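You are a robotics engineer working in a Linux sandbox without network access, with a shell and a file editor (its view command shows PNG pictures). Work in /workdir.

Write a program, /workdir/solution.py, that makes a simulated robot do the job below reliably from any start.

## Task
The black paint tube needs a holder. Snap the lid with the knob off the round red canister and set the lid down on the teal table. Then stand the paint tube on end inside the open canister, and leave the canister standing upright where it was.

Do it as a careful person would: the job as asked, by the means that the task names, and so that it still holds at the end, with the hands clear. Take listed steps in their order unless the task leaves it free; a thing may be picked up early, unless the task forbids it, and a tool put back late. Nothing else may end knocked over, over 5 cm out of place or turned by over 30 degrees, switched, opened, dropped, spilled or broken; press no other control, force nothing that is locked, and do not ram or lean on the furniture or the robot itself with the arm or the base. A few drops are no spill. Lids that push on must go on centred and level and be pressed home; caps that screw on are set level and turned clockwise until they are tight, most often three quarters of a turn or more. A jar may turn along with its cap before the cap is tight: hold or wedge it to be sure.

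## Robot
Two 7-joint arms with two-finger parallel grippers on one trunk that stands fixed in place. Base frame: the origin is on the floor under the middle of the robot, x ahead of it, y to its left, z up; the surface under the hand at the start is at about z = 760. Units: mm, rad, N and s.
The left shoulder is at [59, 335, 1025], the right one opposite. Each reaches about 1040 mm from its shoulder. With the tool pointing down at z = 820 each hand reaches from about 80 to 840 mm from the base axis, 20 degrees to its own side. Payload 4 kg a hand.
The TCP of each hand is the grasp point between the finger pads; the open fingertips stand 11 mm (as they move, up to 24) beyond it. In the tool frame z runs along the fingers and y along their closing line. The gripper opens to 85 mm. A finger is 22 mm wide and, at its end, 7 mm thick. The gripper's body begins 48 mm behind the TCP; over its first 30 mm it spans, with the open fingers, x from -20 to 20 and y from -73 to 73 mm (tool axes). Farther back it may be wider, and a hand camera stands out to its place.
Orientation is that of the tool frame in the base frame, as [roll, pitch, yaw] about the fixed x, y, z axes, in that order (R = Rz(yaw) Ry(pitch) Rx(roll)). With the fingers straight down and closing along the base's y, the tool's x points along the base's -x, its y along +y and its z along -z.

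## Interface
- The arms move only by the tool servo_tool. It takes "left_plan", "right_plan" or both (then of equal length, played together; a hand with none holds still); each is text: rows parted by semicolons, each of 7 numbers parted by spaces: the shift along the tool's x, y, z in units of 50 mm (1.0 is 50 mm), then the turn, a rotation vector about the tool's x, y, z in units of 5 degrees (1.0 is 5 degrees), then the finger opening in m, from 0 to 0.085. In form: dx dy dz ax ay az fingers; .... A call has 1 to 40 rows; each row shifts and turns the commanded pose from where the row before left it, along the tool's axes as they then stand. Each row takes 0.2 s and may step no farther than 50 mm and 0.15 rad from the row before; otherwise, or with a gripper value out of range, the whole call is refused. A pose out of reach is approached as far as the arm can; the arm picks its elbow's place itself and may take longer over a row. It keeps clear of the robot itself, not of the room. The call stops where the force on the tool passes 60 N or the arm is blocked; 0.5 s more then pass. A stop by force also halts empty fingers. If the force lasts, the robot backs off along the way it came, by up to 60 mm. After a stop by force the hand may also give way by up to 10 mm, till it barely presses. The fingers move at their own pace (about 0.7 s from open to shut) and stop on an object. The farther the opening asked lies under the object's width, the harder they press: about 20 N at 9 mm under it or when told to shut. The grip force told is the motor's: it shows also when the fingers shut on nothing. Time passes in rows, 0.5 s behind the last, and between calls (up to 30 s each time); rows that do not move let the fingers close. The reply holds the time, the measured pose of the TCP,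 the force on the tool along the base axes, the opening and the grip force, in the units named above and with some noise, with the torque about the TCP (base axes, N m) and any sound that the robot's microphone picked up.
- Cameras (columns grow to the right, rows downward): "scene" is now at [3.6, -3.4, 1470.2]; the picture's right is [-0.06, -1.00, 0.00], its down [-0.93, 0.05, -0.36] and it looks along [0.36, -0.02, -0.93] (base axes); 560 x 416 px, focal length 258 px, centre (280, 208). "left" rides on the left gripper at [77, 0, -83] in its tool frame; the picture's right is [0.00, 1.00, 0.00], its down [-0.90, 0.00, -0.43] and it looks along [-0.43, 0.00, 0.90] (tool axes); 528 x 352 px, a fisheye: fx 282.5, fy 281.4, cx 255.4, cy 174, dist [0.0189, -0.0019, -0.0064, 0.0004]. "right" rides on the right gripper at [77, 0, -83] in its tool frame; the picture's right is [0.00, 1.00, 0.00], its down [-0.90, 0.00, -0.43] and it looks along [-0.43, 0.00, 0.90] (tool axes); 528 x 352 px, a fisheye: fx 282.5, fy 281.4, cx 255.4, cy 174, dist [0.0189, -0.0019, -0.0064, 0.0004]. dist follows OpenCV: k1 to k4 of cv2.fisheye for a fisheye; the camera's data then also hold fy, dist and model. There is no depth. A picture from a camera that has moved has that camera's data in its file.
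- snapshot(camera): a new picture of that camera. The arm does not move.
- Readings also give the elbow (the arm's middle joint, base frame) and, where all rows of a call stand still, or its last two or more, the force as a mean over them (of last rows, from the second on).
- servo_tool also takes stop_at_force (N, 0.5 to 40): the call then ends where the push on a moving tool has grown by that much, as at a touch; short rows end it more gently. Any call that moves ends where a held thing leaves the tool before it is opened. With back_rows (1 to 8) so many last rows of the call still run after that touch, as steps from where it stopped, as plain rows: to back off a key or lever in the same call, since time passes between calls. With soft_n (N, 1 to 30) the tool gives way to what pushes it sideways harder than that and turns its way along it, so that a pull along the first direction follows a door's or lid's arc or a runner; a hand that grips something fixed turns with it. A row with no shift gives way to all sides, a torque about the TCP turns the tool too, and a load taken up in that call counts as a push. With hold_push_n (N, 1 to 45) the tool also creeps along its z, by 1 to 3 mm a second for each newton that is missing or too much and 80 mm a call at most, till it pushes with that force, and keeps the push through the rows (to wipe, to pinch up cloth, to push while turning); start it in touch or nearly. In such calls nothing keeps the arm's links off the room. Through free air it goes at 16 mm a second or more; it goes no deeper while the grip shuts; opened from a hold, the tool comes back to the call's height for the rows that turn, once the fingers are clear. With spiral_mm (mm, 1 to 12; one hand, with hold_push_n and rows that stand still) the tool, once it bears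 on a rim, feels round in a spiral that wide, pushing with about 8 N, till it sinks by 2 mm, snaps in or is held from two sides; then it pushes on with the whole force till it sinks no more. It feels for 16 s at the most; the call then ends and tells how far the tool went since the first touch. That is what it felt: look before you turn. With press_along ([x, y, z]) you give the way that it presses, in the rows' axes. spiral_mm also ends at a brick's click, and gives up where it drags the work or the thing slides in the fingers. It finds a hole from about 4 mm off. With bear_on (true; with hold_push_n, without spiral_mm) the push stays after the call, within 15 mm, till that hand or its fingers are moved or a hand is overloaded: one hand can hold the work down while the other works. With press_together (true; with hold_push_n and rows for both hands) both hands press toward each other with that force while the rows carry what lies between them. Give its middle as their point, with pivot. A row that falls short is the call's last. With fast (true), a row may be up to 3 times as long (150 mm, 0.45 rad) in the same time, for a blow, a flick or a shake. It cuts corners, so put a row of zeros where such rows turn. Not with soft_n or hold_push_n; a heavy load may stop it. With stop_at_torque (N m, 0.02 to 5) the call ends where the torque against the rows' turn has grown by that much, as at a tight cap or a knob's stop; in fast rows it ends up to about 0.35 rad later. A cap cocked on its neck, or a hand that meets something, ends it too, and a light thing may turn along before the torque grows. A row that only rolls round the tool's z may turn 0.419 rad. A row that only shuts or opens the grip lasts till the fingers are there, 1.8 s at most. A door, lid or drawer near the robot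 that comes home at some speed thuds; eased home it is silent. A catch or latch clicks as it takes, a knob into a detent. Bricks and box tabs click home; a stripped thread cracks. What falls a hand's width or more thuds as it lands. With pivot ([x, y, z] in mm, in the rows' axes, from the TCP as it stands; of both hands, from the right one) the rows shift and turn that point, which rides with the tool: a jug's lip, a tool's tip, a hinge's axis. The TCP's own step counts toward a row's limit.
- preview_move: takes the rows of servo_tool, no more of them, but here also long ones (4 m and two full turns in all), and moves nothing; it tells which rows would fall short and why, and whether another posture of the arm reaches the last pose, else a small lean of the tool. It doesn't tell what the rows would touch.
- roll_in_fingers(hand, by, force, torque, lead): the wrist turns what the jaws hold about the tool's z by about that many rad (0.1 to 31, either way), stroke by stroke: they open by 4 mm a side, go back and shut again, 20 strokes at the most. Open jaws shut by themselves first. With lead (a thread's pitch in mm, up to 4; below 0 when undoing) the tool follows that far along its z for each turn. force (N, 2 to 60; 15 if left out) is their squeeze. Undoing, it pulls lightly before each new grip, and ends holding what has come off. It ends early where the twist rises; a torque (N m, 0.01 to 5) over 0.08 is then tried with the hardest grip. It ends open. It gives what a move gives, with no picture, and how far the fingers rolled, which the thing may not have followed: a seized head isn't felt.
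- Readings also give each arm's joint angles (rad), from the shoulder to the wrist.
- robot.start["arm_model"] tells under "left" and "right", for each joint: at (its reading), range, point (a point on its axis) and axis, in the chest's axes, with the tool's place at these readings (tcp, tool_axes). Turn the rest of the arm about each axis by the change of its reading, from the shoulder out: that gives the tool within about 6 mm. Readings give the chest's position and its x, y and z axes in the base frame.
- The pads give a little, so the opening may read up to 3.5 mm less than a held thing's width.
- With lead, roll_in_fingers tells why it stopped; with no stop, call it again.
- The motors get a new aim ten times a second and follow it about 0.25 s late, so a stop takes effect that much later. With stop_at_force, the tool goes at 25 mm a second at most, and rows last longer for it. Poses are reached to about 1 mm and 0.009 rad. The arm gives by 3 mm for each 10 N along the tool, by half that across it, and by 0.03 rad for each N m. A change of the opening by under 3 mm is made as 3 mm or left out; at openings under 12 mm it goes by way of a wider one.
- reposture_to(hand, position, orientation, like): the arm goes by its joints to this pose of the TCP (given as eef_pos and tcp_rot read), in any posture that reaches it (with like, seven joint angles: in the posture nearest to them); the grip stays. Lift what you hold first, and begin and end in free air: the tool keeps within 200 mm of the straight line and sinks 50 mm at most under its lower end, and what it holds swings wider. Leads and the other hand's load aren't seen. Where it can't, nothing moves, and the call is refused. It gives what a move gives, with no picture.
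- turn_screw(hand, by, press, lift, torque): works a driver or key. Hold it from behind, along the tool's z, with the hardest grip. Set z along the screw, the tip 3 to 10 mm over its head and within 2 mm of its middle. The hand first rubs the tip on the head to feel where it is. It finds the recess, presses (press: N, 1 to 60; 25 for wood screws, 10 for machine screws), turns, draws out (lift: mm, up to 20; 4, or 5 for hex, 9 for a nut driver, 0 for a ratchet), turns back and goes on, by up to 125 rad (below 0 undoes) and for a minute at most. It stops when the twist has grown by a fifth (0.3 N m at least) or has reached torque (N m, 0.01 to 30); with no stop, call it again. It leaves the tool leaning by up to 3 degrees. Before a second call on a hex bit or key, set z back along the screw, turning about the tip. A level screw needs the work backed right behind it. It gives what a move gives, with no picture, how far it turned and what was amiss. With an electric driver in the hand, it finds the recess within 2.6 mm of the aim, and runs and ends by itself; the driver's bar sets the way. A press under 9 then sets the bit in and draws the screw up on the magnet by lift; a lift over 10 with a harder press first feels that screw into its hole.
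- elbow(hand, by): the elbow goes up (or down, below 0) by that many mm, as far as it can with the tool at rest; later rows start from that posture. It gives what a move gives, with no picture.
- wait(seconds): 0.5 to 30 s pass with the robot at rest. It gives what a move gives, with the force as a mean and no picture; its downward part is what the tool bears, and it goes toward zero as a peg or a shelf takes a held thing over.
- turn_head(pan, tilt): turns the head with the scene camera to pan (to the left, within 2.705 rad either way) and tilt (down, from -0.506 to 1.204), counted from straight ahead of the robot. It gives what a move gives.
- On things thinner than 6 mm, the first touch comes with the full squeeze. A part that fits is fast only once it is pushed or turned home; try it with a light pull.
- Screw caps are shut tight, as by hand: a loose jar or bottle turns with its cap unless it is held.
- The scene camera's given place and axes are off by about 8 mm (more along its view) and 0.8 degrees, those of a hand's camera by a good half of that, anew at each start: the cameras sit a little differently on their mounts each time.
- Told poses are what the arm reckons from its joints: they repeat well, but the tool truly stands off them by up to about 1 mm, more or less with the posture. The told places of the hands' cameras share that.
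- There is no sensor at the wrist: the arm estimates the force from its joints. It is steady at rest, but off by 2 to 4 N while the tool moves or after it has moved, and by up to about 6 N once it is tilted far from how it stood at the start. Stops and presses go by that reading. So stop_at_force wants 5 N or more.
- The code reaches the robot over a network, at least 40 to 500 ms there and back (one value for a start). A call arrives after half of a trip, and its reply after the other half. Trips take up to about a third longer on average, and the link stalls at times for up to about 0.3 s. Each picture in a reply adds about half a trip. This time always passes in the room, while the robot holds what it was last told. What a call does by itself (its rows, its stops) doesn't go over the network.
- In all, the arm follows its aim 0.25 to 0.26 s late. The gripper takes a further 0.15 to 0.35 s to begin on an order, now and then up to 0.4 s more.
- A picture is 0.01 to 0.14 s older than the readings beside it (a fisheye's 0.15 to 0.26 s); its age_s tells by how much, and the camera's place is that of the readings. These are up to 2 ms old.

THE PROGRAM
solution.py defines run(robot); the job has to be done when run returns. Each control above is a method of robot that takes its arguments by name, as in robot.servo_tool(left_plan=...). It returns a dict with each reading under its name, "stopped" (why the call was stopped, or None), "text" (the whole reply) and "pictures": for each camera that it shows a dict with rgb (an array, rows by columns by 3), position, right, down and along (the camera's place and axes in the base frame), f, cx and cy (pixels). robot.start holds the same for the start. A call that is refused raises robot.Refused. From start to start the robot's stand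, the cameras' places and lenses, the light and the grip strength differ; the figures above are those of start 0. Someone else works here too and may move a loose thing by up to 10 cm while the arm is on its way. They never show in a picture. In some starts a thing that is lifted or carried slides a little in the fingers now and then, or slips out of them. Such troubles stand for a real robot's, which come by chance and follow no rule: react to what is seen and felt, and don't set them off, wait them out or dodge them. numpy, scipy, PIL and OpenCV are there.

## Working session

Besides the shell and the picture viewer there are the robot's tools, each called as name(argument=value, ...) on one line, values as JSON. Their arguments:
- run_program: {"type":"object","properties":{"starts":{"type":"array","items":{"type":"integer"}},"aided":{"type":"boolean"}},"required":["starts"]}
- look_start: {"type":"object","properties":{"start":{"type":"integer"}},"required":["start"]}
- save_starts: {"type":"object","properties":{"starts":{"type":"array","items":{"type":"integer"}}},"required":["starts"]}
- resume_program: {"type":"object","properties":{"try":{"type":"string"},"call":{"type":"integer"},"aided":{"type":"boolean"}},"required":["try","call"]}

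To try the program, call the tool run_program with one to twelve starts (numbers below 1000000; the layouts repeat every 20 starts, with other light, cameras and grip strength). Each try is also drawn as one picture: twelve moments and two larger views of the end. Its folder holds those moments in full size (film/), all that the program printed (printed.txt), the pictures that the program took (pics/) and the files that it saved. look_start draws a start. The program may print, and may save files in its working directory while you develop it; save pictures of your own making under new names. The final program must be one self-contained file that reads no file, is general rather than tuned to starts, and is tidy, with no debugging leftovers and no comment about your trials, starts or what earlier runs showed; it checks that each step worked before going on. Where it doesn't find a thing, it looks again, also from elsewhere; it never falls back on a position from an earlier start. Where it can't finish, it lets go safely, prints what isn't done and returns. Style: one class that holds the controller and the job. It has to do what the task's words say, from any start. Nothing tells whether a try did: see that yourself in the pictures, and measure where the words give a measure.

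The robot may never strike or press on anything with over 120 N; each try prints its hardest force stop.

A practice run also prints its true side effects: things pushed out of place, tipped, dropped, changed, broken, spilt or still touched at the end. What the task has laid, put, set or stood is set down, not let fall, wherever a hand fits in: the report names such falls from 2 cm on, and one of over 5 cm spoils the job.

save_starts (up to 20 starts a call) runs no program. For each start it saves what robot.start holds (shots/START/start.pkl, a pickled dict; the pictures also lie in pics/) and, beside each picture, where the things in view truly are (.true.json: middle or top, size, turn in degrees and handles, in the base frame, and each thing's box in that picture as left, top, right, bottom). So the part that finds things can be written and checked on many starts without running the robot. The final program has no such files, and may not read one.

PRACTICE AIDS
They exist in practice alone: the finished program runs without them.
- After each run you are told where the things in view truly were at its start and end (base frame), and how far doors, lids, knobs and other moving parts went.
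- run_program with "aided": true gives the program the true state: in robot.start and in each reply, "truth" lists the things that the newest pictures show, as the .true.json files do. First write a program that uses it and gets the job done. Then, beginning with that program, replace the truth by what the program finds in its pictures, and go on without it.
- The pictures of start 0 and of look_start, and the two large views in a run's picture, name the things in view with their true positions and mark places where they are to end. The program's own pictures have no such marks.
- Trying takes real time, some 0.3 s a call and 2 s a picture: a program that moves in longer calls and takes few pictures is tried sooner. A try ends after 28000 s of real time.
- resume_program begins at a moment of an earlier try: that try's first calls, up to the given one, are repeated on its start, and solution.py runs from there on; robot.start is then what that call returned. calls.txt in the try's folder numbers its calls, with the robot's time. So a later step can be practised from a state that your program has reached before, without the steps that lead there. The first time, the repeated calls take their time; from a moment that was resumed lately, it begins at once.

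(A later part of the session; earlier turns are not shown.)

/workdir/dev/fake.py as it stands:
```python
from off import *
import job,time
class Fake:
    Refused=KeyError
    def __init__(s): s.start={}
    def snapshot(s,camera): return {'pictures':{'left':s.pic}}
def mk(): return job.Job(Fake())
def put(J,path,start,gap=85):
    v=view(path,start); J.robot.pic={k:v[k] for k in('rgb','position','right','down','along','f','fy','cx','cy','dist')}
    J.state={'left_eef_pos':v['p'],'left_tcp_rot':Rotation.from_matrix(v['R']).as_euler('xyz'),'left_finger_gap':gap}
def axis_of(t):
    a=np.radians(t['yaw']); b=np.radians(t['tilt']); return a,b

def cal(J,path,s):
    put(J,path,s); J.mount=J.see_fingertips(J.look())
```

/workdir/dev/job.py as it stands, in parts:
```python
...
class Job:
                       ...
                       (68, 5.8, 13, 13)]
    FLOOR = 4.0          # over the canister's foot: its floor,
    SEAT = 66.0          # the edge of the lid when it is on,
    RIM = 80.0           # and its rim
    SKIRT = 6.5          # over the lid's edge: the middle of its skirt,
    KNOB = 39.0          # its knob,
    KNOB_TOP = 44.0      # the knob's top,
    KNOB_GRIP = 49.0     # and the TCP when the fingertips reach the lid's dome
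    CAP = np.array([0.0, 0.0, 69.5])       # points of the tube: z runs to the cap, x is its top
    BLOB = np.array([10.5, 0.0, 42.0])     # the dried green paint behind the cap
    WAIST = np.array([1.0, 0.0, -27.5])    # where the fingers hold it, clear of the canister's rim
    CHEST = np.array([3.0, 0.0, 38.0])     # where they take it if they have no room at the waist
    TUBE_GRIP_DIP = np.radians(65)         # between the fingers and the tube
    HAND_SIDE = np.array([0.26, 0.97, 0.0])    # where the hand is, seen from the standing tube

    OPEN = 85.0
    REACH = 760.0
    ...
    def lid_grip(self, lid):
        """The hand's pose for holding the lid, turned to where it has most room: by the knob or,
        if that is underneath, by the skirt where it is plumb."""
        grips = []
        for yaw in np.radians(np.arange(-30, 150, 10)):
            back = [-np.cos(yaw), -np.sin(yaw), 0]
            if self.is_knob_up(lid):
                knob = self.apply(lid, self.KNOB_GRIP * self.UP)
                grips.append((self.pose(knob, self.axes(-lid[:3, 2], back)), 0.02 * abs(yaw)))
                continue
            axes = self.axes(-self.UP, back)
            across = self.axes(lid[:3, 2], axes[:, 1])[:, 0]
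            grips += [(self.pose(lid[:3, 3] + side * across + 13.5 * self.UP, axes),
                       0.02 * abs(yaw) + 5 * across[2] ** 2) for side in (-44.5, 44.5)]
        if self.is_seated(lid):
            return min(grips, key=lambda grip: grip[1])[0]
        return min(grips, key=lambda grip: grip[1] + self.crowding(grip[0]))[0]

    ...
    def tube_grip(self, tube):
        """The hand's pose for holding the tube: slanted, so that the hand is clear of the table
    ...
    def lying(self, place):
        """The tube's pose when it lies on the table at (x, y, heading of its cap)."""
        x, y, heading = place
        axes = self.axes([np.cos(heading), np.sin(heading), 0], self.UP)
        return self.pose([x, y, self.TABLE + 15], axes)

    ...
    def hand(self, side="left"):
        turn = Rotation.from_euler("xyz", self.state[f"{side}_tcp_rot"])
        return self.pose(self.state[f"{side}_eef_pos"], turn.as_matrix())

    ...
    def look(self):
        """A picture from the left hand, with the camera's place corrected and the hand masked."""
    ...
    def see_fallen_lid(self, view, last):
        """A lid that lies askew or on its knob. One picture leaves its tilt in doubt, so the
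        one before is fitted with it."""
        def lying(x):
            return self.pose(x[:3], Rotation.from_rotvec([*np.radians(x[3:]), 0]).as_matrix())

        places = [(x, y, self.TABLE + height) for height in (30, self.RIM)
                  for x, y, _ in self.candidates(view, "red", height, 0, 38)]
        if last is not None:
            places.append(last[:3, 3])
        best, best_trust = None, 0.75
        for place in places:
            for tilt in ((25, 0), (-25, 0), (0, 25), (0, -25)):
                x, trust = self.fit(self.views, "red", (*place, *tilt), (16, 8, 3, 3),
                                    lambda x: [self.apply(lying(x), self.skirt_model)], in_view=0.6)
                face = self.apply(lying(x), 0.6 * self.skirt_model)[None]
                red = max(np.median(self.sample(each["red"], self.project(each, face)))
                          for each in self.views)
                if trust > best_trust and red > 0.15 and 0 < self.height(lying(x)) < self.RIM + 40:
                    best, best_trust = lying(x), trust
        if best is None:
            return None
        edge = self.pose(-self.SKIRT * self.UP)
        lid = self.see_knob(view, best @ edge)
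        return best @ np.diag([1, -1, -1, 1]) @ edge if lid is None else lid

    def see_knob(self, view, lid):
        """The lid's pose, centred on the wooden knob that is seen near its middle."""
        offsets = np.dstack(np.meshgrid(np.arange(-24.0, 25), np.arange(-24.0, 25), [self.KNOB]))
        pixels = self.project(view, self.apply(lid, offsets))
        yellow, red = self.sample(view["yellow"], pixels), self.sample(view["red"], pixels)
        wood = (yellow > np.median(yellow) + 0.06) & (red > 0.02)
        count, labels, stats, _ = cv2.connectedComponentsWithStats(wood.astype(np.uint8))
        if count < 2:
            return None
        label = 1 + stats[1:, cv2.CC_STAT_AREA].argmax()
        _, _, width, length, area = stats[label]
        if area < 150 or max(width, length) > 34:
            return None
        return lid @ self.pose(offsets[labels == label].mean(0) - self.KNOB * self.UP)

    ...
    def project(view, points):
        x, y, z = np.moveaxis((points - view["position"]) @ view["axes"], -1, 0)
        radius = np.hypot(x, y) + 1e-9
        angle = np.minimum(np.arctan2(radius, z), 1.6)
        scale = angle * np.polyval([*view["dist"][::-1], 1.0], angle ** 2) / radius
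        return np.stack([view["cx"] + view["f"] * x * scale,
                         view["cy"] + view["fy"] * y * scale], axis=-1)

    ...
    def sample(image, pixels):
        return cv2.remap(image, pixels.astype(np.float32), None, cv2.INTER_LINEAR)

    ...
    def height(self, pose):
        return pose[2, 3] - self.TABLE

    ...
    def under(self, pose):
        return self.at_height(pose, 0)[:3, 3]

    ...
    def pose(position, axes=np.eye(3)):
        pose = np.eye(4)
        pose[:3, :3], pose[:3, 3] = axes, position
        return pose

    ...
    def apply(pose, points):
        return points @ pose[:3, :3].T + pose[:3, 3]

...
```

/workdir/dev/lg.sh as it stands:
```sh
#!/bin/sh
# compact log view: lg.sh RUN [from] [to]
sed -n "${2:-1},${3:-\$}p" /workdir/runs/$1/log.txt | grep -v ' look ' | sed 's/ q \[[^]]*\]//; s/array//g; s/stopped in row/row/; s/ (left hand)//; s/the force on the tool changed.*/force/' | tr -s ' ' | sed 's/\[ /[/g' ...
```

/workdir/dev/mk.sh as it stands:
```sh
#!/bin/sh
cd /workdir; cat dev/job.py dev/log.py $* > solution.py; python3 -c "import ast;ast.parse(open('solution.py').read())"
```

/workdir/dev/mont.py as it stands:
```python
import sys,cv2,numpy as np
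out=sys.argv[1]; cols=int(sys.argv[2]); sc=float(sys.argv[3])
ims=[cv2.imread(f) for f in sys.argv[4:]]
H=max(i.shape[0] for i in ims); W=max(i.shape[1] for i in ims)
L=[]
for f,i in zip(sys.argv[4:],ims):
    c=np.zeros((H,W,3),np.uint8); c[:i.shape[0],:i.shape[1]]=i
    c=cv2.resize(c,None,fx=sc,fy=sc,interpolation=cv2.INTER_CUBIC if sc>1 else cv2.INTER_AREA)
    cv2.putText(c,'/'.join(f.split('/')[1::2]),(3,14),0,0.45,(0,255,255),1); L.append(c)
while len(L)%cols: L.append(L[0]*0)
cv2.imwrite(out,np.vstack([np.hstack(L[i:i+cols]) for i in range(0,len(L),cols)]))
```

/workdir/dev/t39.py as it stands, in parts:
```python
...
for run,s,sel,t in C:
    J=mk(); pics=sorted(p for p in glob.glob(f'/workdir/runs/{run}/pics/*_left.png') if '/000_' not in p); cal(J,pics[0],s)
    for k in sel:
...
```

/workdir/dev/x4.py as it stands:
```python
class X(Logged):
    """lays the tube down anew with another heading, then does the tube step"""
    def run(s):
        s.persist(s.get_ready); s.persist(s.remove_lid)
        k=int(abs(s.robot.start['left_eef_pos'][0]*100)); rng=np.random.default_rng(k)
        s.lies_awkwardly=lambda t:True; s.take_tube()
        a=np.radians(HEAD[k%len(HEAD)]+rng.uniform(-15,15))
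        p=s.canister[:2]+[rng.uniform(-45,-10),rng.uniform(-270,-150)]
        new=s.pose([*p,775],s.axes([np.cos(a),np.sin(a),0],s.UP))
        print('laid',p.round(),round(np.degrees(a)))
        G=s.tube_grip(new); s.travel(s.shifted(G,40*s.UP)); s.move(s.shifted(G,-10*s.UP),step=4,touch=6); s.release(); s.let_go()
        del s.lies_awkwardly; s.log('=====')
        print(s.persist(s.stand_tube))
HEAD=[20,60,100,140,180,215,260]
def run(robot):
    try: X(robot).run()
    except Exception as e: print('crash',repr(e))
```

resume_program(try="068_start122", call=48, aided=true)

```text
start 122: the program ran to its end; ended at 196 s after 70 calls; force stops 0; side effects: none; picture: runs/071_start122/film.png
truly, at the start (base frame, mm): canister middle [370.0, 110.0, 800.0], turned 90.0 degrees; paint tube middle [329.0, -140.0, 775.0], turned 160.0 degrees; lid middle [370.0, 110.0, 848.0], turned 90.0 degrees; stapler arm middle [370.0, 331.0, 801.0], turned to -0.0 degrees (shut 0.0, open 9.0); box lid middle [570.0, 350.0, 857.0], turned 102.0 degrees; craft kit in cellophane middle [535.0, -81.0, 765.0], turned 66.0 degrees; stapler middle [370.0, 330.0, 776.0], turned 110.0 degrees; gift box middle [570.0, 350.0, 808.0], turned 102.0 degrees; craft kit in cellophane middle [554.0, -208.0, 768.0], turned 68.0 degrees; craft kit in cellophane middle [691.0, -127.0, 771.0], turned 66.0 degrees
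truly, at the end (base frame, mm): canister middle [371.0, 112.0, 800.0], turned 92.0 degrees; paint tube middle [368.0, 112.0, 833.0], turned -116.0 degrees; oval tin top [371.0, 112.0, 764.0], turned 92.0 degrees; stapler arm middle [370.0, 331.0, 801.0], turned to -0.0 degrees (shut 0.0, open 9.0); lid middle [544.0, 155.0, 782.0], turned 91.0 degrees; stapler middle [370.0, 330.0, 776.0], turned 110.0 degrees; box lid middle [570.0, 350.0, 857.0], turned 102.0 degrees; gift box middle [570.0, 350.0, 808.0], turned 102.0 degrees; paper gift bag middle [461.0, -514.0, 874.0]; paper gift bag middle [558.0, -507.0, 874.0]; paper gift bag middle [484.0, -648.0, 874.0]; craft kit in cellophane middle [535.0, -81.0, 765.0], turned 66.0 degrees; paper gift bag middle [558.0, -640.0, 874.0]; paper gift bag middle [637.0, -509.0, 874.0]; disc sander plug middle [432.0, 600.0, 845.0], turned 90.0 degrees
truly, parts that move: stapler arm turns from 0 (shut) to 9 (open) degrees: -0 at the start, -0 to -0 on the way, -0 at the end
Done: the lid lies on the table and the paint tube stands in the canister.
```

resume_program(try="058_start129", call=46, aided=true)

```text
start 129: the program ran to its end; ended at 191 s after 69 calls; force stops 0; side effects: none; picture: runs/072_start129/film.png
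truly, at the start (base frame, mm): canister middle [420.0, 110.0, 800.0], turned 90.0 degrees; paint tube middle [379.0, -140.0, 775.0], turned 160.0 degrees; stapler arm middle [419.0, 331.0, 801.0], turned to -0.0 degrees (shut 0.0, open 9.0); box lid middle [620.0, 350.0, 857.0], turned 102.0 degrees; lid middle [420.0, 110.0, 848.0], turned 90.0 degrees; stapler middle [420.0, 330.0, 776.0], turned 110.0 degrees; gift box middle [620.0, 350.0, 808.0], turned 102.0 degrees; craft kit in cellophane middle [585.0, -81.0, 765.0], turned 66.0 degrees; craft kit in cellophane middle [604.0, -208.0, 768.0], turned 68.0 degrees; disc sander plug middle [482.0, 600.0, 845.0], turned 90.0 degrees; paper gift bag middle [512.0, -514.0, 874.0]
truly, at the end (base frame, mm): canister middle [420.0, 109.0, 800.0], turned 90.0 degrees; paint tube middle [418.0, 108.0, 833.0], turned -119.0 degrees; oval tin top [420.0, 109.0, 764.0], turned 90.0 degrees; stapler arm middle [419.0, 331.0, 801.0], turned to -0.0 degrees (shut 0.0, open 9.0); lid middle [593.0, 160.0, 782.0], turned 90.0 degrees; stapler middle [420.0, 330.0, 776.0], turned 110.0 degrees; box lid middle [620.0, 350.0, 857.0], turned 102.0 degrees; gift box middle [620.0, 350.0, 808.0], turned 102.0 degrees; paper gift bag middle [512.0, -514.0, 874.0]; craft kit in cellophane middle [585.0, -81.0, 765.0], turned 66.0 degrees; paper gift bag middle [608.0, -506.0, 874.0]; paper gift bag middle [534.0, -647.0, 874.0]; paper gift bag middle [608.0, -639.0, 874.0]
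truly, parts that move: stapler arm turns from 0 (shut) to 9 (open) degrees: -0 at the start, -0 to -0 on the way, -0 at the end
Done: the lid lies on the table and the paint tube stands in the canister.
```

```bash
cd /workdir; cp dev/job.py dev/job_v6.py; grep -n wait runs/058_start124/calls.txt runs/058_start132/calls.txt; cat dev/x3.py; sh dev/mk.sh
```

```text
runs/058_start124/calls.txt:18:18 23.6 s wait
runs/058_start124/calls.txt:207:207 427.7 s wait
runs/058_start124/calls.txt:245:245 486.8 s wait
runs/058_start132/calls.txt:18:18 33.5 s wait
runs/058_start132/calls.txt:39:39 81.1 s wait
runs/058_start132/calls.txt:99:99 222.5 s wait
runs/058_start132/calls.txt:137:137 300.0 s wait
class X(Logged):
    def get_ready(s):
        super().get_ready()
        s.let_go_at['lid']=s.hand(); s.canister=np.array([*s.known['canister'][:2],760.])
    def stand_tube(s): pass
def run(robot): X(robot).run()
```

run_program(starts=[124,132,129], aided=true)

```text
start 124: the program ran to its end; ended at 79 s after 57 calls; force stops 0; side effects: none; picture: runs/073_start124/film.png
truly, at the start (base frame, mm): canister middle [370.0, 60.0, 800.0], turned 90.0 degrees; paint tube middle [329.0, -190.0, 775.0], turned 160.0 degrees; lid middle [370.0, 60.0, 848.0], turned 90.0 degrees; box lid middle [570.0, 300.0, 857.0], turned 102.0 degrees; stapler arm middle [369.0, 281.0, 801.0], turned to -0.0 degrees (shut 0.0, open 9.0); craft kit in cellophane middle [535.0, -131.0, 765.0], turned 66.0 degrees; craft kit in cellophane middle [554.0, -258.0, 768.0], turned 68.0 degrees; stapler middle [370.0, 280.0, 776.0], turned 110.0 degrees; gift box middle [570.0, 300.0, 808.0], turned 102.0 degrees; craft kit in cellophane middle [691.0, -177.0, 771.0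], turned 66.0 degrees
truly, at the end (base frame, mm): canister middle [370.0, 58.0, 800.0], turned 90.0 degrees; paint tube middle [370.0, 63.0, 833.0], turned -120.0 degrees; oval tin top [370.0, 58.0, 764.0], turned 90.0 degrees; stapler arm middle [369.0, 281.0, 801.0], turned to -0.0 degrees (shut 0.0, open 9.0); lid middle [549.0, 111.0, 782.0], turned 90.0 degrees; stapler middle [370.0, 280.0, 776.0], turned 110.0 degrees; box lid middle [570.0, 300.0, 857.0], turned 102.0 degrees; gift box middle [570.0, 300.0, 808.0], turned 102.0 degrees; paper gift bag middle [462.0, -564.0, 874.0]; paper gift bag middle [558.0, -556.0, 874.0]; craft kit in cellophane middle [535.0, -131.0, 765.0], turned 66.0 degrees; paper gift bag middle [484.0, -697.0, 874.0]; disc sander plug middle [432.0, 550.0, 845.0], turned 90.0 degrees; paper gift bag middle [637.0, -558.0, 874.0]; paper gift bag middle [558.0, -689.0, 874.0]
truly, parts that move: stapler arm turns from 0 (shut) to 9 (open) degrees: -0 at the start, -0 to -0 on the way, -0 at the end
Done: the lid lies on the table and the paint tube stands in the canister.

start 132: the program ran to its end; ended at 109 s after 57 calls; force stops 0; side effects: none; picture: runs/073_start132/film.png
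truly, at the start (base frame, mm): canister middle [420.0, 110.0, 800.0], turned 90.0 degrees; paint tube middle [379.0, -140.0, 775.0], turned 160.0 degrees; craft kit in cellophane middle [585.0, -81.0, 765.0], turned 66.0 degrees; craft kit in cellophane middle [604.0, -208.0, 768.0], turned 68.0 degrees; lid middle [420.0, 110.0, 848.0], turned 90.0 degrees; stapler arm middle [420.0, 331.0, 801.0], turned to -0.0 degrees (shut 0.0, open 9.0); craft kit in cellophane middle [741.0, -127.0, 771.0], turned 66.0 degrees; stapler middle [420.0, 330.0, 776.0], turned 110.0 degrees; box lid middle [620.0, 350.0, 857.0], turned 102.0 degrees; craft kit in cellophane middle [727.0, -270.0, 773.0], turned 75.0 degrees; gift box middle [620.0, 350.0, 808.0], turned 102.0 degrees; paper gift bag middle [608.0, -507.0, 874.0]; paper gift bag middle [511.0, -514.0, 874.0]; paper gift bag middle [687.0, -509.0, 874.0]
truly, at the end (base frame, mm): canister middle [420.0, 109.0, 800.0], turned 89.0 degrees; paint tube middle [417.0, 105.0, 833.0], turned -108.0 degrees; oval tin top [420.0, 109.0, 764.0], turned 89.0 degrees; stapler arm middle [420.0, 331.0, 801.0], turned to -0.0 degrees (shut 0.0, open 9.0); lid middle [593.0, 160.0, 782.0], turned 89.0 degrees; stapler middle [420.0, 330.0, 776.0], turned 110.0 degrees; box lid middle [620.0, 350.0, 857.0], turned 102.0 degrees; gift box middle [620.0, 350.0, 808.0], turned 102.0 degrees; paper gift bag middle [511.0, -514.0, 874.0]; craft kit in cellophane middle [585.0, -81.0, 765.0], turned 66.0 degrees; paper gift bag middle [608.0, -507.0, 874.0]; paper gift bag middle [534.0, -648.0, 874.0]; paper gift bag middle [608.0, -640.0, 874.0]
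truly, parts that move: stapler arm turns from 0 (shut) to 9 (open) degrees: -0 at the start, -0 to -0 on the way, -0 at the end
Done: the lid lies on the table and the paint tube stands in the canister.

start 129: the program ran to its end; ended at 89 s after 57 calls; force stops 0; side effects: none; picture: runs/073_start129/film.png
truly, at the start (base frame, mm): canister middle [420.0, 110.0, 800.0], turned 90.0 degrees; paint tube middle [379.0, -140.0, 775.0], turned 160.0 degrees; stapler arm middle [419.0, 331.0, 801.0], turned to -0.0 degrees (shut 0.0, open 9.0); box lid middle [620.0, 350.0, 857.0], turned 102.0 degrees; lid middle [420.0, 110.0, 848.0], turned 90.0 degrees; stapler middle [420.0, 330.0, 776.0], turned 110.0 degrees; gift box middle [620.0, 350.0, 808.0], turned 102.0 degrees; craft kit in cellophane middle [585.0, -81.0, 765.0], turned 66.0 degrees; craft kit in cellophane middle [604.0, -208.0, 768.0], turned 68.0 degrees; disc sander plug middle [482.0, 600.0, 845.0], turned 90.0 degrees; paper gift bag middle [512.0, -514.0, 874.0]
truly, at the end (base frame, mm): canister middle [420.0, 109.0, 800.0], turned 90.0 degrees; paint tube middle [417.0, 107.0, 833.0], turned -120.0 degrees; oval tin top [420.0, 109.0, 764.0], turned 90.0 degrees; stapler arm middle [419.0, 331.0, 801.0], turned to -0.0 degrees (shut 0.0, open 9.0); lid middle [591.0, 158.0, 782.0], turned 90.0 degrees; stapler middle [420.0, 330.0, 776.0], turned 110.0 degrees; box lid middle [620.0, 350.0, 857.0], turned 102.0 degrees; gift box middle [620.0, 350.0, 808.0], turned 102.0 degrees; paper gift bag middle [512.0, -514.0, 874.0]; craft kit in cellophane middle [585.0, -81.0, 765.0], turned 66.0 degrees; paper gift bag middle [608.0, -506.0, 874.0];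 paper gift bag middle [534.0, -647.0, 874.0]; paper gift bag middle [608.0, -639.0, 874.0]
truly, parts that move: stapler arm turns from 0 (shut) to 9 (open) degrees: -0 at the start, -0 to -0 on the way, -0 at the end
Done: the lid lies on the table and the paint tube stands in the canister.
```

```bash
cd /workdir; sh dev/mk.sh dev/x3.py
```

```text
(no output)
```

resume_program(try="058_start124", call=19, aided=true)

```text
start 124: the program ran to its end; ended at 104 s after 51 calls; force stops 0; side effects: none; picture: runs/074_start124/film.png
truly, at the start (base frame, mm): canister middle [370.0, 60.0, 800.0], turned 90.0 degrees; paint tube middle [329.0, -190.0, 775.0], turned 160.0 degrees; lid middle [370.0, 60.0, 848.0], turned 90.0 degrees; box lid middle [570.0, 300.0, 857.0], turned 102.0 degrees; stapler arm middle [369.0, 281.0, 801.0], turned to -0.0 degrees (shut 0.0, open 9.0); craft kit in cellophane middle [535.0, -131.0, 765.0], turned 66.0 degrees; craft kit in cellophane middle [554.0, -258.0, 768.0], turned 68.0 degrees; stapler middle [370.0, 280.0, 776.0], turned 110.0 degrees; gift box middle [570.0, 300.0, 808.0], turned 102.0 degrees; craft kit in cellophane middle [691.0, -177.0, 771.0], turned 66.0 degrees
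truly, at the end (base frame, mm): canister middle [370.0, 59.0, 800.0], turned 90.0 degrees; paint tube middle [329.0, -190.0, 775.0], turned 160.0 degrees; oval tin top [370.0, 59.0, 764.0], turned 90.0 degrees; lid middle [470.0, 101.0, 782.0], turned -53.0 degrees; box lid middle [570.0, 300.0, 857.0], turned 102.0 degrees; stapler arm middle [369.0, 281.0, 801.0], turned to -0.0 degrees (shut 0.0, open 9.0); gift box middle [570.0, 300.0, 808.0], turned 102.0 degrees; stapler middle [370.0, 280.0, 776.0], turned 110.0 degrees; craft kit in cellophane middle [535.0, -131.0, 765.0], turned 66.0 degrees; paper gift bag middle [462.0, -564.0, 874.0]; paper gift bag middle [558.0, -556.0, 874.0]; paper gift bag middle [484.0, -697.0, 874.0]; craft kit in cellophane middle [554.0, -258.0, 768.0], turned 68.0 degrees; craft kit in cellophane middle [691.0, -177.0, 771.0], turned 66.0 degrees; paper gift bag middle [637.0, -558.0, 874.0]; paper gift bag middle [558.0, -689.0, 874.0]
truly, parts that move: stapler arm turns from 0 (shut) to 9 (open) degrees: -0 at the start, -0 to -0 on the way, -0 at the end
Setback: the fingers did not close on the lid
Done: the lid lies on the table and the paint tube stands in the canister.
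```

resume_program(try="058_start132", call=40, aided=true)

```text
start 132: the program ran to its end; ended at 543 s after 187 calls; force stops 0; side effects: none; picture: runs/075_start132/film.png
truly, at the start (base frame, mm): canister middle [420.0, 110.0, 800.0], turned 90.0 degrees; paint tube middle [379.0, -140.0, 775.0], turned 160.0 degrees; craft kit in cellophane middle [585.0, -81.0, 765.0], turned 66.0 degrees; craft kit in cellophane middle [604.0, -208.0, 768.0], turned 68.0 degrees; lid middle [420.0, 110.0, 848.0], turned 90.0 degrees; stapler arm middle [420.0, 331.0, 801.0], turned to -0.0 degrees (shut 0.0, open 9.0); craft kit in cellophane middle [741.0, -127.0, 771.0], turned 66.0 degrees; stapler middle [420.0, 330.0, 776.0], turned 110.0 degrees; box lid middle [620.0, 350.0, 857.0], turned 102.0 degrees; craft kit in cellophane middle [727.0, -270.0, 773.0], turned 75.0 degrees; gift box middle [620.0, 350.0, 808.0], turned 102.0 degrees; paper gift bag middle [608.0, -507.0, 874.0]; paper gift bag middle [511.0, -514.0, 874.0]; paper gift bag middle [687.0, -509.0, 874.0]
truly, at the end (base frame, mm): canister middle [420.0, 108.0, 800.0], turned 90.0 degrees; paint tube middle [379.0, -140.0, 775.0], turned 160.0 degrees; oval tin top [420.0, 108.0, 764.0], turned 90.0 degrees; lid middle [500.0, 186.0, 782.0], turned -71.0 degrees; stapler arm middle [420.0, 331.0, 801.0], turned to -0.0 degrees (shut 0.0, open 9.0); box lid middle [620.0, 350.0, 857.0], turned 102.0 degrees; gift box middle [620.0, 350.0, 808.0], turned 102.0 degrees; stapler middle [420.0, 330.0, 776.0], turned 110.0 degrees; craft kit in cellophane middle [585.0, -81.0, 765.0], turned 66.0 degrees; paper gift bag middle [511.0, -514.0, 874.0]; paper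 gift bag middle [608.0, -507.0, 874.0]; paper gift bag middle [534.0, -648.0, 874.0]; disc sander cord middle [643.0, 572.0, 768.0]; paper gift bag middle [608.0, -640.0, 874.0]
truly, parts that move: stapler arm turns from 0 (shut) to 9 (open) degrees: -0 at the start, -0 to -0 on the way, -0 at the end
Setback: what the hand held has slipped out
Setback: the lid could not be made out from close by
Setback: the fingers did not close on the lid
Done: the lid lies on the table and the paint tube stands in the canister.
```

```bash
cd /workdir; sh dev/lg.sh 074_start124 | grep -v "repo\|TRUE stap\|TRUE gift\|TRUE paint" | cut -c1-120 | head -42; echo; sh dev/lg.sh 075_start132 | grep  "TRUE lid\|TRUE can\|LETGO\|take\|gap [0-2]\?[0-9]\.\|row" | cut -c1-120 | head -50
```

```text
 TRUE canister [370. 59. 800. 0. 90.]
 TRUE lid [491. 170. 782. 142. -56.]
t=26.1 play [505.5 99. 875.6] [0.0, 0.0, -1.0] gap 44.4 
t=26.9 play [505.5 99. 875.6] [0.0, 0.0, -1.0] gap 44.4 
t=28.3 play [505.6 100.1 1010. ] [0.0, -0.0, -1.0] gap 85.2 
 see_level_lid None
 see_fallen_lid None
 see_level_lid None
 see_fallen_lid (([494.2, 184.8, 791.3]), ([1.6, -30.5, -48.5]), -87.0)
 spot [488. 100.]
t=45.1 play [538.6 184.7 950.3] [-0.0, -0.0, -1.0] gap 85.2 
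t=46.0 play [539.6 185.6 886.4] [0.0, -0.0, -1.0] gap 85.2 
 see_level_lid None
 see_fallen_lid (([491.3, 181.5, 794.3]), ([-0.4, -30.8, -48.3]), -90.7)
 take [535.8 181.3 807.5] yaw 90 crowd 0.0 ontable True
t=48.8 play [535.7 181.6 852.1] [-0.0, 0.01, -1.0] gap 35.5 
t=51.2 play [535.5 181.2 806.7] [0.0, -0.0, -1.0] gap 35.5 
 TRUE lid [498. 166. 782. 142. -51.]
t=53.0 play [535.5 181.2 806.8] [0.01, -0.0, -1.0] gap 0.0 
 TRUE lid [500. 165. 782. 142. -51.]
t=54.7 play [535.5 181.3 806.8] [0.01, -0.0, -1.0] gap 24.0 
LETGO
t=56.4 play [536.2 181.9 970.9] [0.01, -0.0, -1.0] gap 24.0 
t=57.2 play [536.7 182.2 1010.1] [0.01, -0.0, -1.0] gap 24.0 
t=59.4 play [536.2 181.8 1009.3] [0.01, -0.0, -1.0] gap 84.7 
 see_level_lid None
 see_fallen_lid None
 see_level_lid None
 see_fallen_lid (([509.4, 175.6, 793. ]), ([-21.4, -21.5, -48.6]), -134.9)
 spot [492. 96.]
t=72.3 play [538.4 141.7 950.2] [-0.0, 0.0, -1.0] gap 84.7 
t=73.2 play [538.4 141.8 889.3] [-0.0, 0.0, -1.0] gap 84.7 
 see_level_lid None
 see_fallen_lid (([508.9, 173.6, 794.3]), ([-22.2, -20.6, -48.6]), -137.1)
 take [537.9 140. 808.8] yaw 40 crowd 0.0 ontable True
t=75.8 play [537.6 141.1 853.3] [0.0, 0.0, -1.0] gap 36.7 
t=78.2 play [537.5 139. 808.7] [0.0, -0.0, -1.0] gap 36.7 
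 TRUE lid [502. 162. 782. 142. -53.]
t=80.0 play [537.9 139.3 809.9] [-0.0, -0.0, -1.0] gap 3.1 
 TRUE lid [500. 167. 782. 142. -55.]
t=81.5 play [520.5 128.8 814.5] [0.0, -0.01, -1.0] gap 2.9 
 TRUE lid [483. 155. 784. 142. -53.]

 TRUE canister [420. 108. 800. 0. 90.]
 TRUE lid [551. 179. 782. 144. -113.]
t=84.9 play [567.1 147. 848.8] [-0.0, 0.0, -1.0] gap 26.9 
t=86.1 play [567.1 147. 848.8] [-0.0, 0.0, -1.0] gap 26.9 
 TRUE lid [552. 181. 782. 143. -112.]
 take [585.3 211.9 811.1] yaw 120 crowd 0.0 ontable True
 TRUE lid [555. 181. 782. 142. -109.]
t=128.4 play [585.9 212.2 812.3] [-0.0, -0.0, -1.0] gap 2.4 
 TRUE lid [553. 178. 782. 143. -106.]
t=130.5 play [605.3 212.2 816.8] [0.0, 0.0, -1.0] gap 2.1 
 TRUE lid [574. 177. 784. 143. -106.]
t=132.3 play [606.3 212.1 847.8] [-0.0, -0.01, -1.0] gap 0.0 ['row 4: the held thing left the tool; the commanded pose i
 TRUE lid [577. 179. 782. 142. -111.]
t=135.7 play [606.3 212.1 847.8] [-0.0, -0.01, -1.0] gap 26.9 
LETGO
t=137.6 play [605.7 211.8 969.8] [-0.0, -0.01, -1.0] gap 26.9 
t=138.9 play [605.5 211.5 1010.3] [-0.0, -0.01, -1.0] gap 26.9 
 take [604.1 215.6 810.1] yaw 130 crowd 0.0 ontable True
 TRUE lid [579. 180. 782. 142. -109.]
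t=249.6 play [604.2 215.5 810.8] [-0.0, -0.0, -1.0] gap 2.8 
 TRUE lid [576. 178. 782. 143. -111.]
t=251.6 play [624.1 215.9 814.5] [-0.0, -0.0, -1.0] gap 2.8 
 TRUE lid [597. 178. 785. 143. -111.]
t=253.5 play [624.7 215.3 848.7] [-0.0, -0.0, -1.0] gap 2.8 
 TRUE lid [597. 177. 819. 143. -111.]
t=255.3 play [552.3 158.5 847.9] [0.0, 0.0, -1.0] gap 2.8 
 TRUE lid [525. 121. 818. 143. -111.]
t=256.5 play [553.5 158.4 854.1] [-0.0, -0.01, -1.0] gap 2.8 
 TRUE lid [526. 120. 825. 142. -111.]
t=261.2 play [554.5 157.6 810.3] [-0.01, -0.0, -1.0] gap 2.8 ['row 19: force
 TRUE lid [526. 120. 782. 143. -111.]
t=264.7 play [553.5 158. 809.8] [-0.0, 0.0, -1.0] gap 26.9 
 TRUE lid [527. 121. 782. 142. -110.]
t=267.0 play [553.1 159.3 1010.9] [-0.0, 0.0, -1.0] gap 26.9 
LETGO
 take [562.2 146.3 808.6] yaw 110 crowd 0.0 ontable True
 TRUE lid [537. 121. 782. 142. -91.]
t=461.4 play [562.5 146.1 808.7] [-0.0, 0.0, -1.0] gap 0.0 
 TRUE lid [541. 119. 782. 142. -84.]
t=463.6 play [562.5 146.1 808.7] [-0.0, 0.0, -1.0] gap 24.1 
LETGO
t=465.6 play [561.7 146.4 970.9] [-0.0, 0.0, -1.0] gap 24.1 
t=466.7 play [562.3 147.1 1010.3] [0.0, 0.0, -1.0] gap 24.1 
 take [583.7 104.4 810.2] yaw 60 crowd 0.0 ontable True
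 TRUE lid [546. 113. 782. 142. -79.]
t=500.9 play [582.8 104.1 811.4] [-0.0, -0.0, -1.0] gap 2.4 
 TRUE lid [533. 113. 782. 145. -71.]
t=502.9 play [603. 103.7 815.9] [-0.0, -0.0, -1.0] gap 2.1 
 TRUE lid [554. 112. 782. 145. -72.]
t=504.9 play [603. 103.6 847.7] [0.0, -0.01, -1.0] gap 1.8 
```

```bash
cd /workdir; a=$(grep -n "t=267.0" runs/075_start132/log.txt | cut -d: -f1); sed -n "$a,$((a+52))p" runs/075_start132/log.txt | grep -v "see_level_lid None" | sed 's/ q \[[^]]*\]//; s/array//g; s/cal.*//; s/gap.*//' | tr -s ' ' | tr '\n' ';' | cut -c1-2300; echo; grep -n "look" runs/075_start132/log.txt | head -2;  ls runs/075_start132/pics/*left.png | wc -l
```

```text
t=267.0 play [ 553.1 159.3 1010.9] [-0.0, 0.0, -1.0] ;t=269.6 play [ 553.3 159.2 1009.9] [-0.0, 0.0, -1.0] ;t=277.0 repo [ 519.1 130.4 1009.7] [0.0, 0.0, -1.0] ;t=278.3 play [518.1 129.5 950. ] [0.0, 0.0, -1.0] ;t=279.7 play [517.7 130.6 889.2] [-0.01, -0.01, -1.0] ; look 18 ; see_fallen_lid None;t=283.1 play [ 518.2 131. 1011.1] [-0.01, -0.01, -1.0] ;t=284.8 repo [ 518.9 129.7 1080.2] [-0.0, -0.0, -1.0] ; look 19 ; see_fallen_lid None;t=289.6 repo [ 349.7 100. 1080.1] [-0.0, -0.0, -1.0] ; look 20 ; see_fallen_lid None;t=294.7 repo [ 349.7 -120.5 1079.5] [0.0, 0.0, -1.0] ; look 21 ; see_fallen_lid (([521. , 129.1, 792.1]), ([ 14.5, -28.3, -47.6]), -62.9);t=299.6 play [522.1 128.6 949.5] [-0.0, -0.0, -1.0] ;t=301.0 play [520.4 129.8 889.7] [-0.0, 0.0, -1.0] ; look 22 ; see_fallen_lid None;t=304.9 play [ 520.6 129.7 1010.5] [-0.0, 0.0, -1.0] ;t=307.1 repo [ 521.6 129.4 1080.2] [-0.0, 0.0, -1.0] ; look 23 ; see_fallen_lid None;t=312.9 repo [ 349.4 100. 1079.5] [0.0, -0.0, -1.0] ; look 24 ; see_fallen_lid None;t=317.8 repo [ 349.7 -120.4 1079.7] [0.0, 0.0, -1.0] ; look 25 ; see_fallen_lid (([521.1, 128.9, 792.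 ]), ([ 14.9, -28.5, -47.4]), -62.4);t=323.8 play [520.7 129.2 949.9] [-0.0, -0.0, -1.0] ;t=325.1 play [521.2 128.2 889. ] [-0.0, 0.0, -1.0] ; look 26 ; see_fallen_lid None;t=328.8 play [ 521.1 129.4 1010.6] [0.0, 0.0, -1.0] ;t=331.0 repo [ 521. 129.2 1080.4] [-0.0, 0.0, -1.0] ; look 27 ; see_fallen_lid None;t=335.8 repo [ 349.8 100. 1080.1] [0.0, -0.0, -1.0] ; look 28 ; see_fallen_lid None;

11:   look 1 cal [0. 0. 0.]
13:   look 2 cal [0.6 3.  6.8]
54
```

```bash
cd /workdir; L=($(ls runs/075_start132/pics/*_left.png)); echo ${L[0]} ${L[1]}; python3 dev/mont.py v/m.png 2 1 ${L[17]} ${L[18]} ${L[20]} ${L[21]}
```

```text
runs/075_start132/pics/061_left.png runs/075_start132/pics/063_left.png
```

View /workdir/v/m.png

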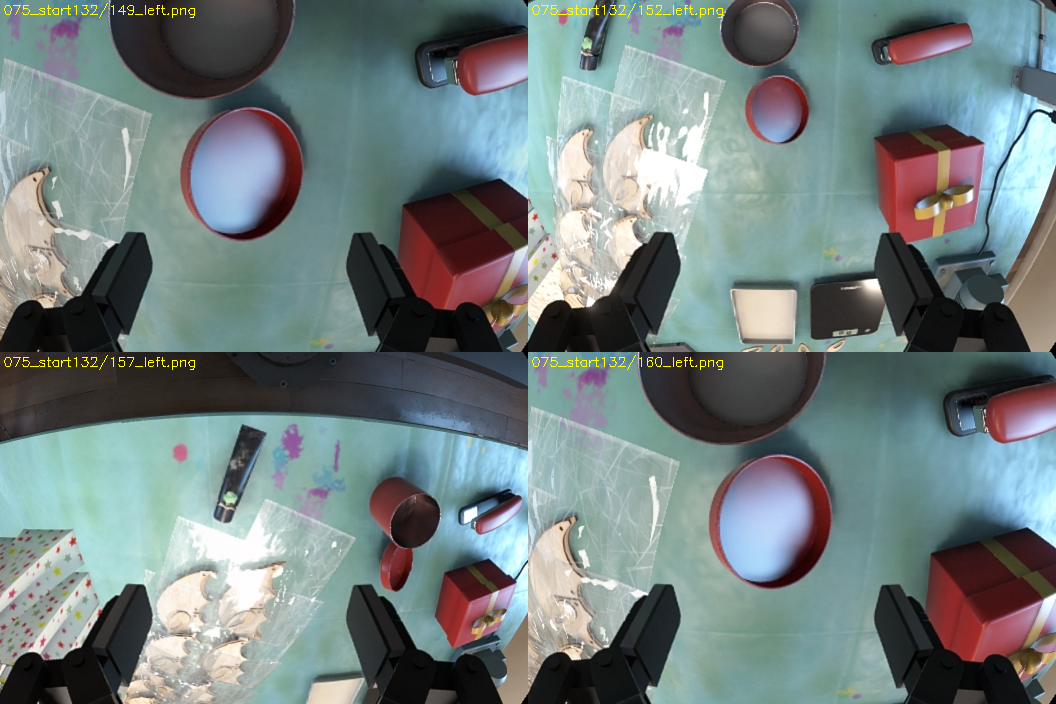

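```bash
cd /workdir; python3 - <<'E'
p='dev/job.py'; s=open(p).read()
def rep(a,b):
    global s
    assert s.count(a)==1,(s.count(a),a); s=s.replace(a,b)
rep('''                face = self.apply(lying(x), 0.6 * self.skirt_model)[None]
                red = max(np.median(self.sample(each["red"], self.project(each, face)))
                          for each in self.views)
                if trust > best_trust and red > 0.15 and 0 < self.height(lying(x)) < self.RIM + 40:
''','''                if trust > best_trust and self.could_be_lid(lying(x)):
''')
rep('''    def see_knob(self, view, lid):
''','''    def could_be_lid(self, skirt):
        """The canister's mouth has the lid's outline too, so there the face has to be red."""
        face = self.apply(skirt, 0.6 * self.skirt_model)[None]
        red = max(np.median(self.sample(view["red"], self.project(view, face)))
                  for view in self.views)
        return (0 < self.height(skirt) < self.RIM + 40
                and (red > 0.15 or np.linalg.norm(self.under(skirt) - self.canister) > 65))

    def see_knob(self, view, lid):
''')
rep('''            grips += [(self.pose(lid[:3, 3] + side * across + 13.5 * self.UP, axes),
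''','''            middle = self.under(lid) + max(self.height(lid) + 13.5, self.SKIRT_GRIP) * self.UP
            grips += [(self.pose(middle + side * across, axes),
''')
rep('''    CAP = np.array''','''    SKIRT_GRIP = 51.0    # the TCP over the table when the lid lies on its knob and its rim
    CAP = np.array''')
open(p,'w').write(s)
E
awk 'length>100{print FILENAME":"FNR}' dev/job.py; sh dev/mk.sh dev/x3.py
cd dev; cat > t40.py <<'E'
from fake import *
run='/workdir/runs/075_start132'; L=sorted(glob.glob(run+'/pics/*_left.png')); J=mk(); cal(J,L[0],132); J.canister=np.array([418,108,760.]); J.let_go_at['lid']=1
for i in range(1,24):
    put(J,L[i],132); r=J.see_fallen_lid(J.look(),None)
    print(i+1,round(J.height(J.hand())),None if r is None else (r[:3,3],round(np.degrees(np.arccos(r[2,2])))),end='; ')
# knob-up lid on the table: nothing else may pass as a fallen lid
print()
for run,s,c in(('073_start124',124,(370,60)),('073_start129',129,(420,110)),('065_start123',123,(320,110)),('065_start122',122,(370,110))):
    L=sorted(glob.glob(f'/workdir/runs/{run}/pics/*_left.png'))[1:]; J=mk(); cal(J,L[0],s); J.canister=np.array([*c,760.])
    for i in range(4,10):
        put(J,L[i],s); r=J.see_fallen_lid(J.look(),None)
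        print(None if r is None else ((r[:3,3]-J.canister).round(),round(np.degrees(np.arccos(r[2,2])))),end='; ')
    print()
E
python3 t40.py | sed 's/array//g' | tr -s ' '
```

```text
2 320 (([531. , 170.8, 809.7]), 111); 3 320 (([542.5, 189.1, 795.8]), 149); 4 146 None; 5 127 (([547. , 188.7, 798.1]), 145); 6 321 None; 7 320 (([562.3, 185.4, 800.3]), 146); 8 320 (([566.9, 186. , 792.7]), 147); 9 320 (([566.9, 186.3, 792. ]), 151); 10 127 None; 11 321 None; 12 320 (([565.8, 186.3, 794.5]), 150); 13 129 None; 14 320 None; 15 321 (([566. , 184.8, 796.9]), 154); 16 129 (([568.5, 186.6, 793.8]), 147); 17 130 (([570.1, 186.5, 797.9]), 145); 18 130 None; 19 320 (([518.2, 131.9, 800. ]), 144); 20 320 None; 21 320 (([519.7, 129.3, 792.5]), 146); 22 130 None; 23 320 (([518.2, 131.9, 799.7]), 144); 24 320 None; 
None; None; (([179., 50., 3.]), 4); (([175., 51., 8.]), 1); (([177., 49., 6.]), 4); None; 
None; None; None; (([168., 44., 1.]), 2); (([168., 41., 2.]), 2); None; 
None; None; (([169., 52., 4.]), 2); (([168., 51., 7.]), 3); (([171., 51., 4.]), 5); None; 
None; None; (([176., 41., 3.]), 6); (([170., 40., 8.]), 1); (([173., 38., 3.]), 4); None; 
```

resume_program(try="058_start124", call=19, aided=true)

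```text
start 124: the program ran to its end; ended at 164 s after 75 calls; force stops 0; side effects: none; picture: runs/076_start124/film.png
truly, at the start (base frame, mm): canister middle [370.0, 60.0, 800.0], turned 90.0 degrees; paint tube middle [329.0, -190.0, 775.0], turned 160.0 degrees; lid middle [370.0, 60.0, 848.0], turned 90.0 degrees; box lid middle [570.0, 300.0, 857.0], turned 102.0 degrees; stapler arm middle [369.0, 281.0, 801.0], turned to -0.0 degrees (shut 0.0, open 9.0); craft kit in cellophane middle [535.0, -131.0, 765.0], turned 66.0 degrees; craft kit in cellophane middle [554.0, -258.0, 768.0], turned 68.0 degrees; stapler middle [370.0, 280.0, 776.0], turned 110.0 degrees; gift box middle [570.0, 300.0, 808.0], turned 102.0 degrees; craft kit in cellophane middle [691.0, -177.0, 771.0], turned 66.0 degrees
truly, at the end (base frame, mm): canister middle [370.0, 59.0, 800.0], turned 90.0 degrees; paint tube middle [329.0, -190.0, 775.0], turned 160.0 degrees; oval tin top [370.0, 59.0, 764.0], turned 90.0 degrees; lid middle [458.0, 95.0, 782.0], turned -55.0 degrees; stapler arm middle [369.0, 281.0, 801.0], turned to -0.0 degrees (shut 0.0, open 9.0); box lid middle [570.0, 300.0, 857.0], turned 102.0 degrees; gift box middle [570.0, 300.0, 808.0], turned 102.0 degrees; stapler middle [370.0, 280.0, 776.0], turned 110.0 degrees; craft kit in cellophane middle [535.0, -131.0, 765.0], turned 66.0 degrees; paper gift bag middle [462.0, -564.0, 874.0]; paper gift bag middle [558.0, -556.0, 874.0]; paper gift bag middle [484.0, -697.0, 874.0]; craft kit in cellophane middle [554.0, -258.0, 768.0], turned 68.0 degrees; craft kit in cellophane middle [691.0, -177.0, 771.0], turned 66.0 degrees; paper gift bag middle [637.0, -558.0,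 874.0]; paper gift bag middle [558.0, -689.0, 874.0]
truly, parts that move: stapler arm turns from 0 (shut) to 9 (open) degrees: -0 at the start, -0 to -0 on the way, -0 at the end
Setback: what the hand held has slipped out
Done: the lid lies on the table and the paint tube stands in the canister.
```

resume_program(try="058_start132", call=40, aided=true)

```text
start 132: the program ran to its end; ended at 174 s after 40 calls; force stops 0; side effects: none; picture: runs/077_start132/film.png
truly, at the start (base frame, mm): canister middle [420.0, 110.0, 800.0], turned 90.0 degrees; paint tube middle [379.0, -140.0, 775.0], turned 160.0 degrees; craft kit in cellophane middle [585.0, -81.0, 765.0], turned 66.0 degrees; craft kit in cellophane middle [604.0, -208.0, 768.0], turned 68.0 degrees; lid middle [420.0, 110.0, 848.0], turned 90.0 degrees; stapler arm middle [420.0, 331.0, 801.0], turned to -0.0 degrees (shut 0.0, open 9.0); craft kit in cellophane middle [741.0, -127.0, 771.0], turned 66.0 degrees; stapler middle [420.0, 330.0, 776.0], turned 110.0 degrees; box lid middle [620.0, 350.0, 857.0], turned 102.0 degrees; craft kit in cellophane middle [727.0, -270.0, 773.0], turned 75.0 degrees; gift box middle [620.0, 350.0, 808.0], turned 102.0 degrees; paper gift bag middle [608.0, -507.0, 874.0]; paper gift bag middle [511.0, -514.0, 874.0]; paper gift bag middle [687.0, -509.0, 874.0]
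truly, at the end (base frame, mm): canister middle [420.0, 108.0, 800.0], turned 90.0 degrees; paint tube middle [379.0, -140.0, 775.0], turned 160.0 degrees; oval tin top [420.0, 108.0, 764.0], turned 90.0 degrees; lid middle [573.0, 180.0, 782.0], turned -117.0 degrees; box lid middle [620.0, 350.0, 857.0], turned 102.0 degrees; gift box middle [620.0, 350.0, 808.0], turned 102.0 degrees; stapler arm middle [420.0, 331.0, 801.0], turned to -0.0 degrees (shut 0.0, open 9.0); stapler middle [420.0, 330.0, 776.0], turned 110.0 degrees; craft kit in cellophane middle [585.0, -81.0, 765.0], turned 66.0 degrees; paper gift bag middle [511.0, -514.0, 874.0]; paper gift bag middle [608.0, -507.0, 874.0]; paper gift bag middle [534.0, -648.0, 874.0]; disc sander cord middle [643.0, 572.0, 768.0]; disc sander plug middle [482.0, 600.0, 845.0], turned 90.0 degrees; craft kit in cellophane middle [741.0, -127.0, 771.0], turned 66.0 degrees; kitchen scale middle [970.0, 280.0, 769.0], turned 94.0 degrees
truly, parts that move: stapler arm turns from 0 (shut) to 9 (open) degrees: -0 at the start, -0 to -0 on the way, -0 at the end
Done: the lid lies on the table and the paint tube stands in the canister.
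```

```bash
cd /workdir; cp dev/job.py dev/job_v6.py; python3 - <<'E'
p='dev/x4.py'; s=open(p).read()
s=s.replace("G=s.tube_grip(new);","G=new@np.linalg.inv(s.hold);").replace("del s.lies_awkwardly;","del s.lies_awkwardly; del s.let_go_at['paint tube'];").replace("rng.uniform(-270,-150)","rng.uniform(-300,-150)")
open(p,'w').write(s)
E
sh dev/mk.sh dev/x4.py
```

```text
(no output)
```

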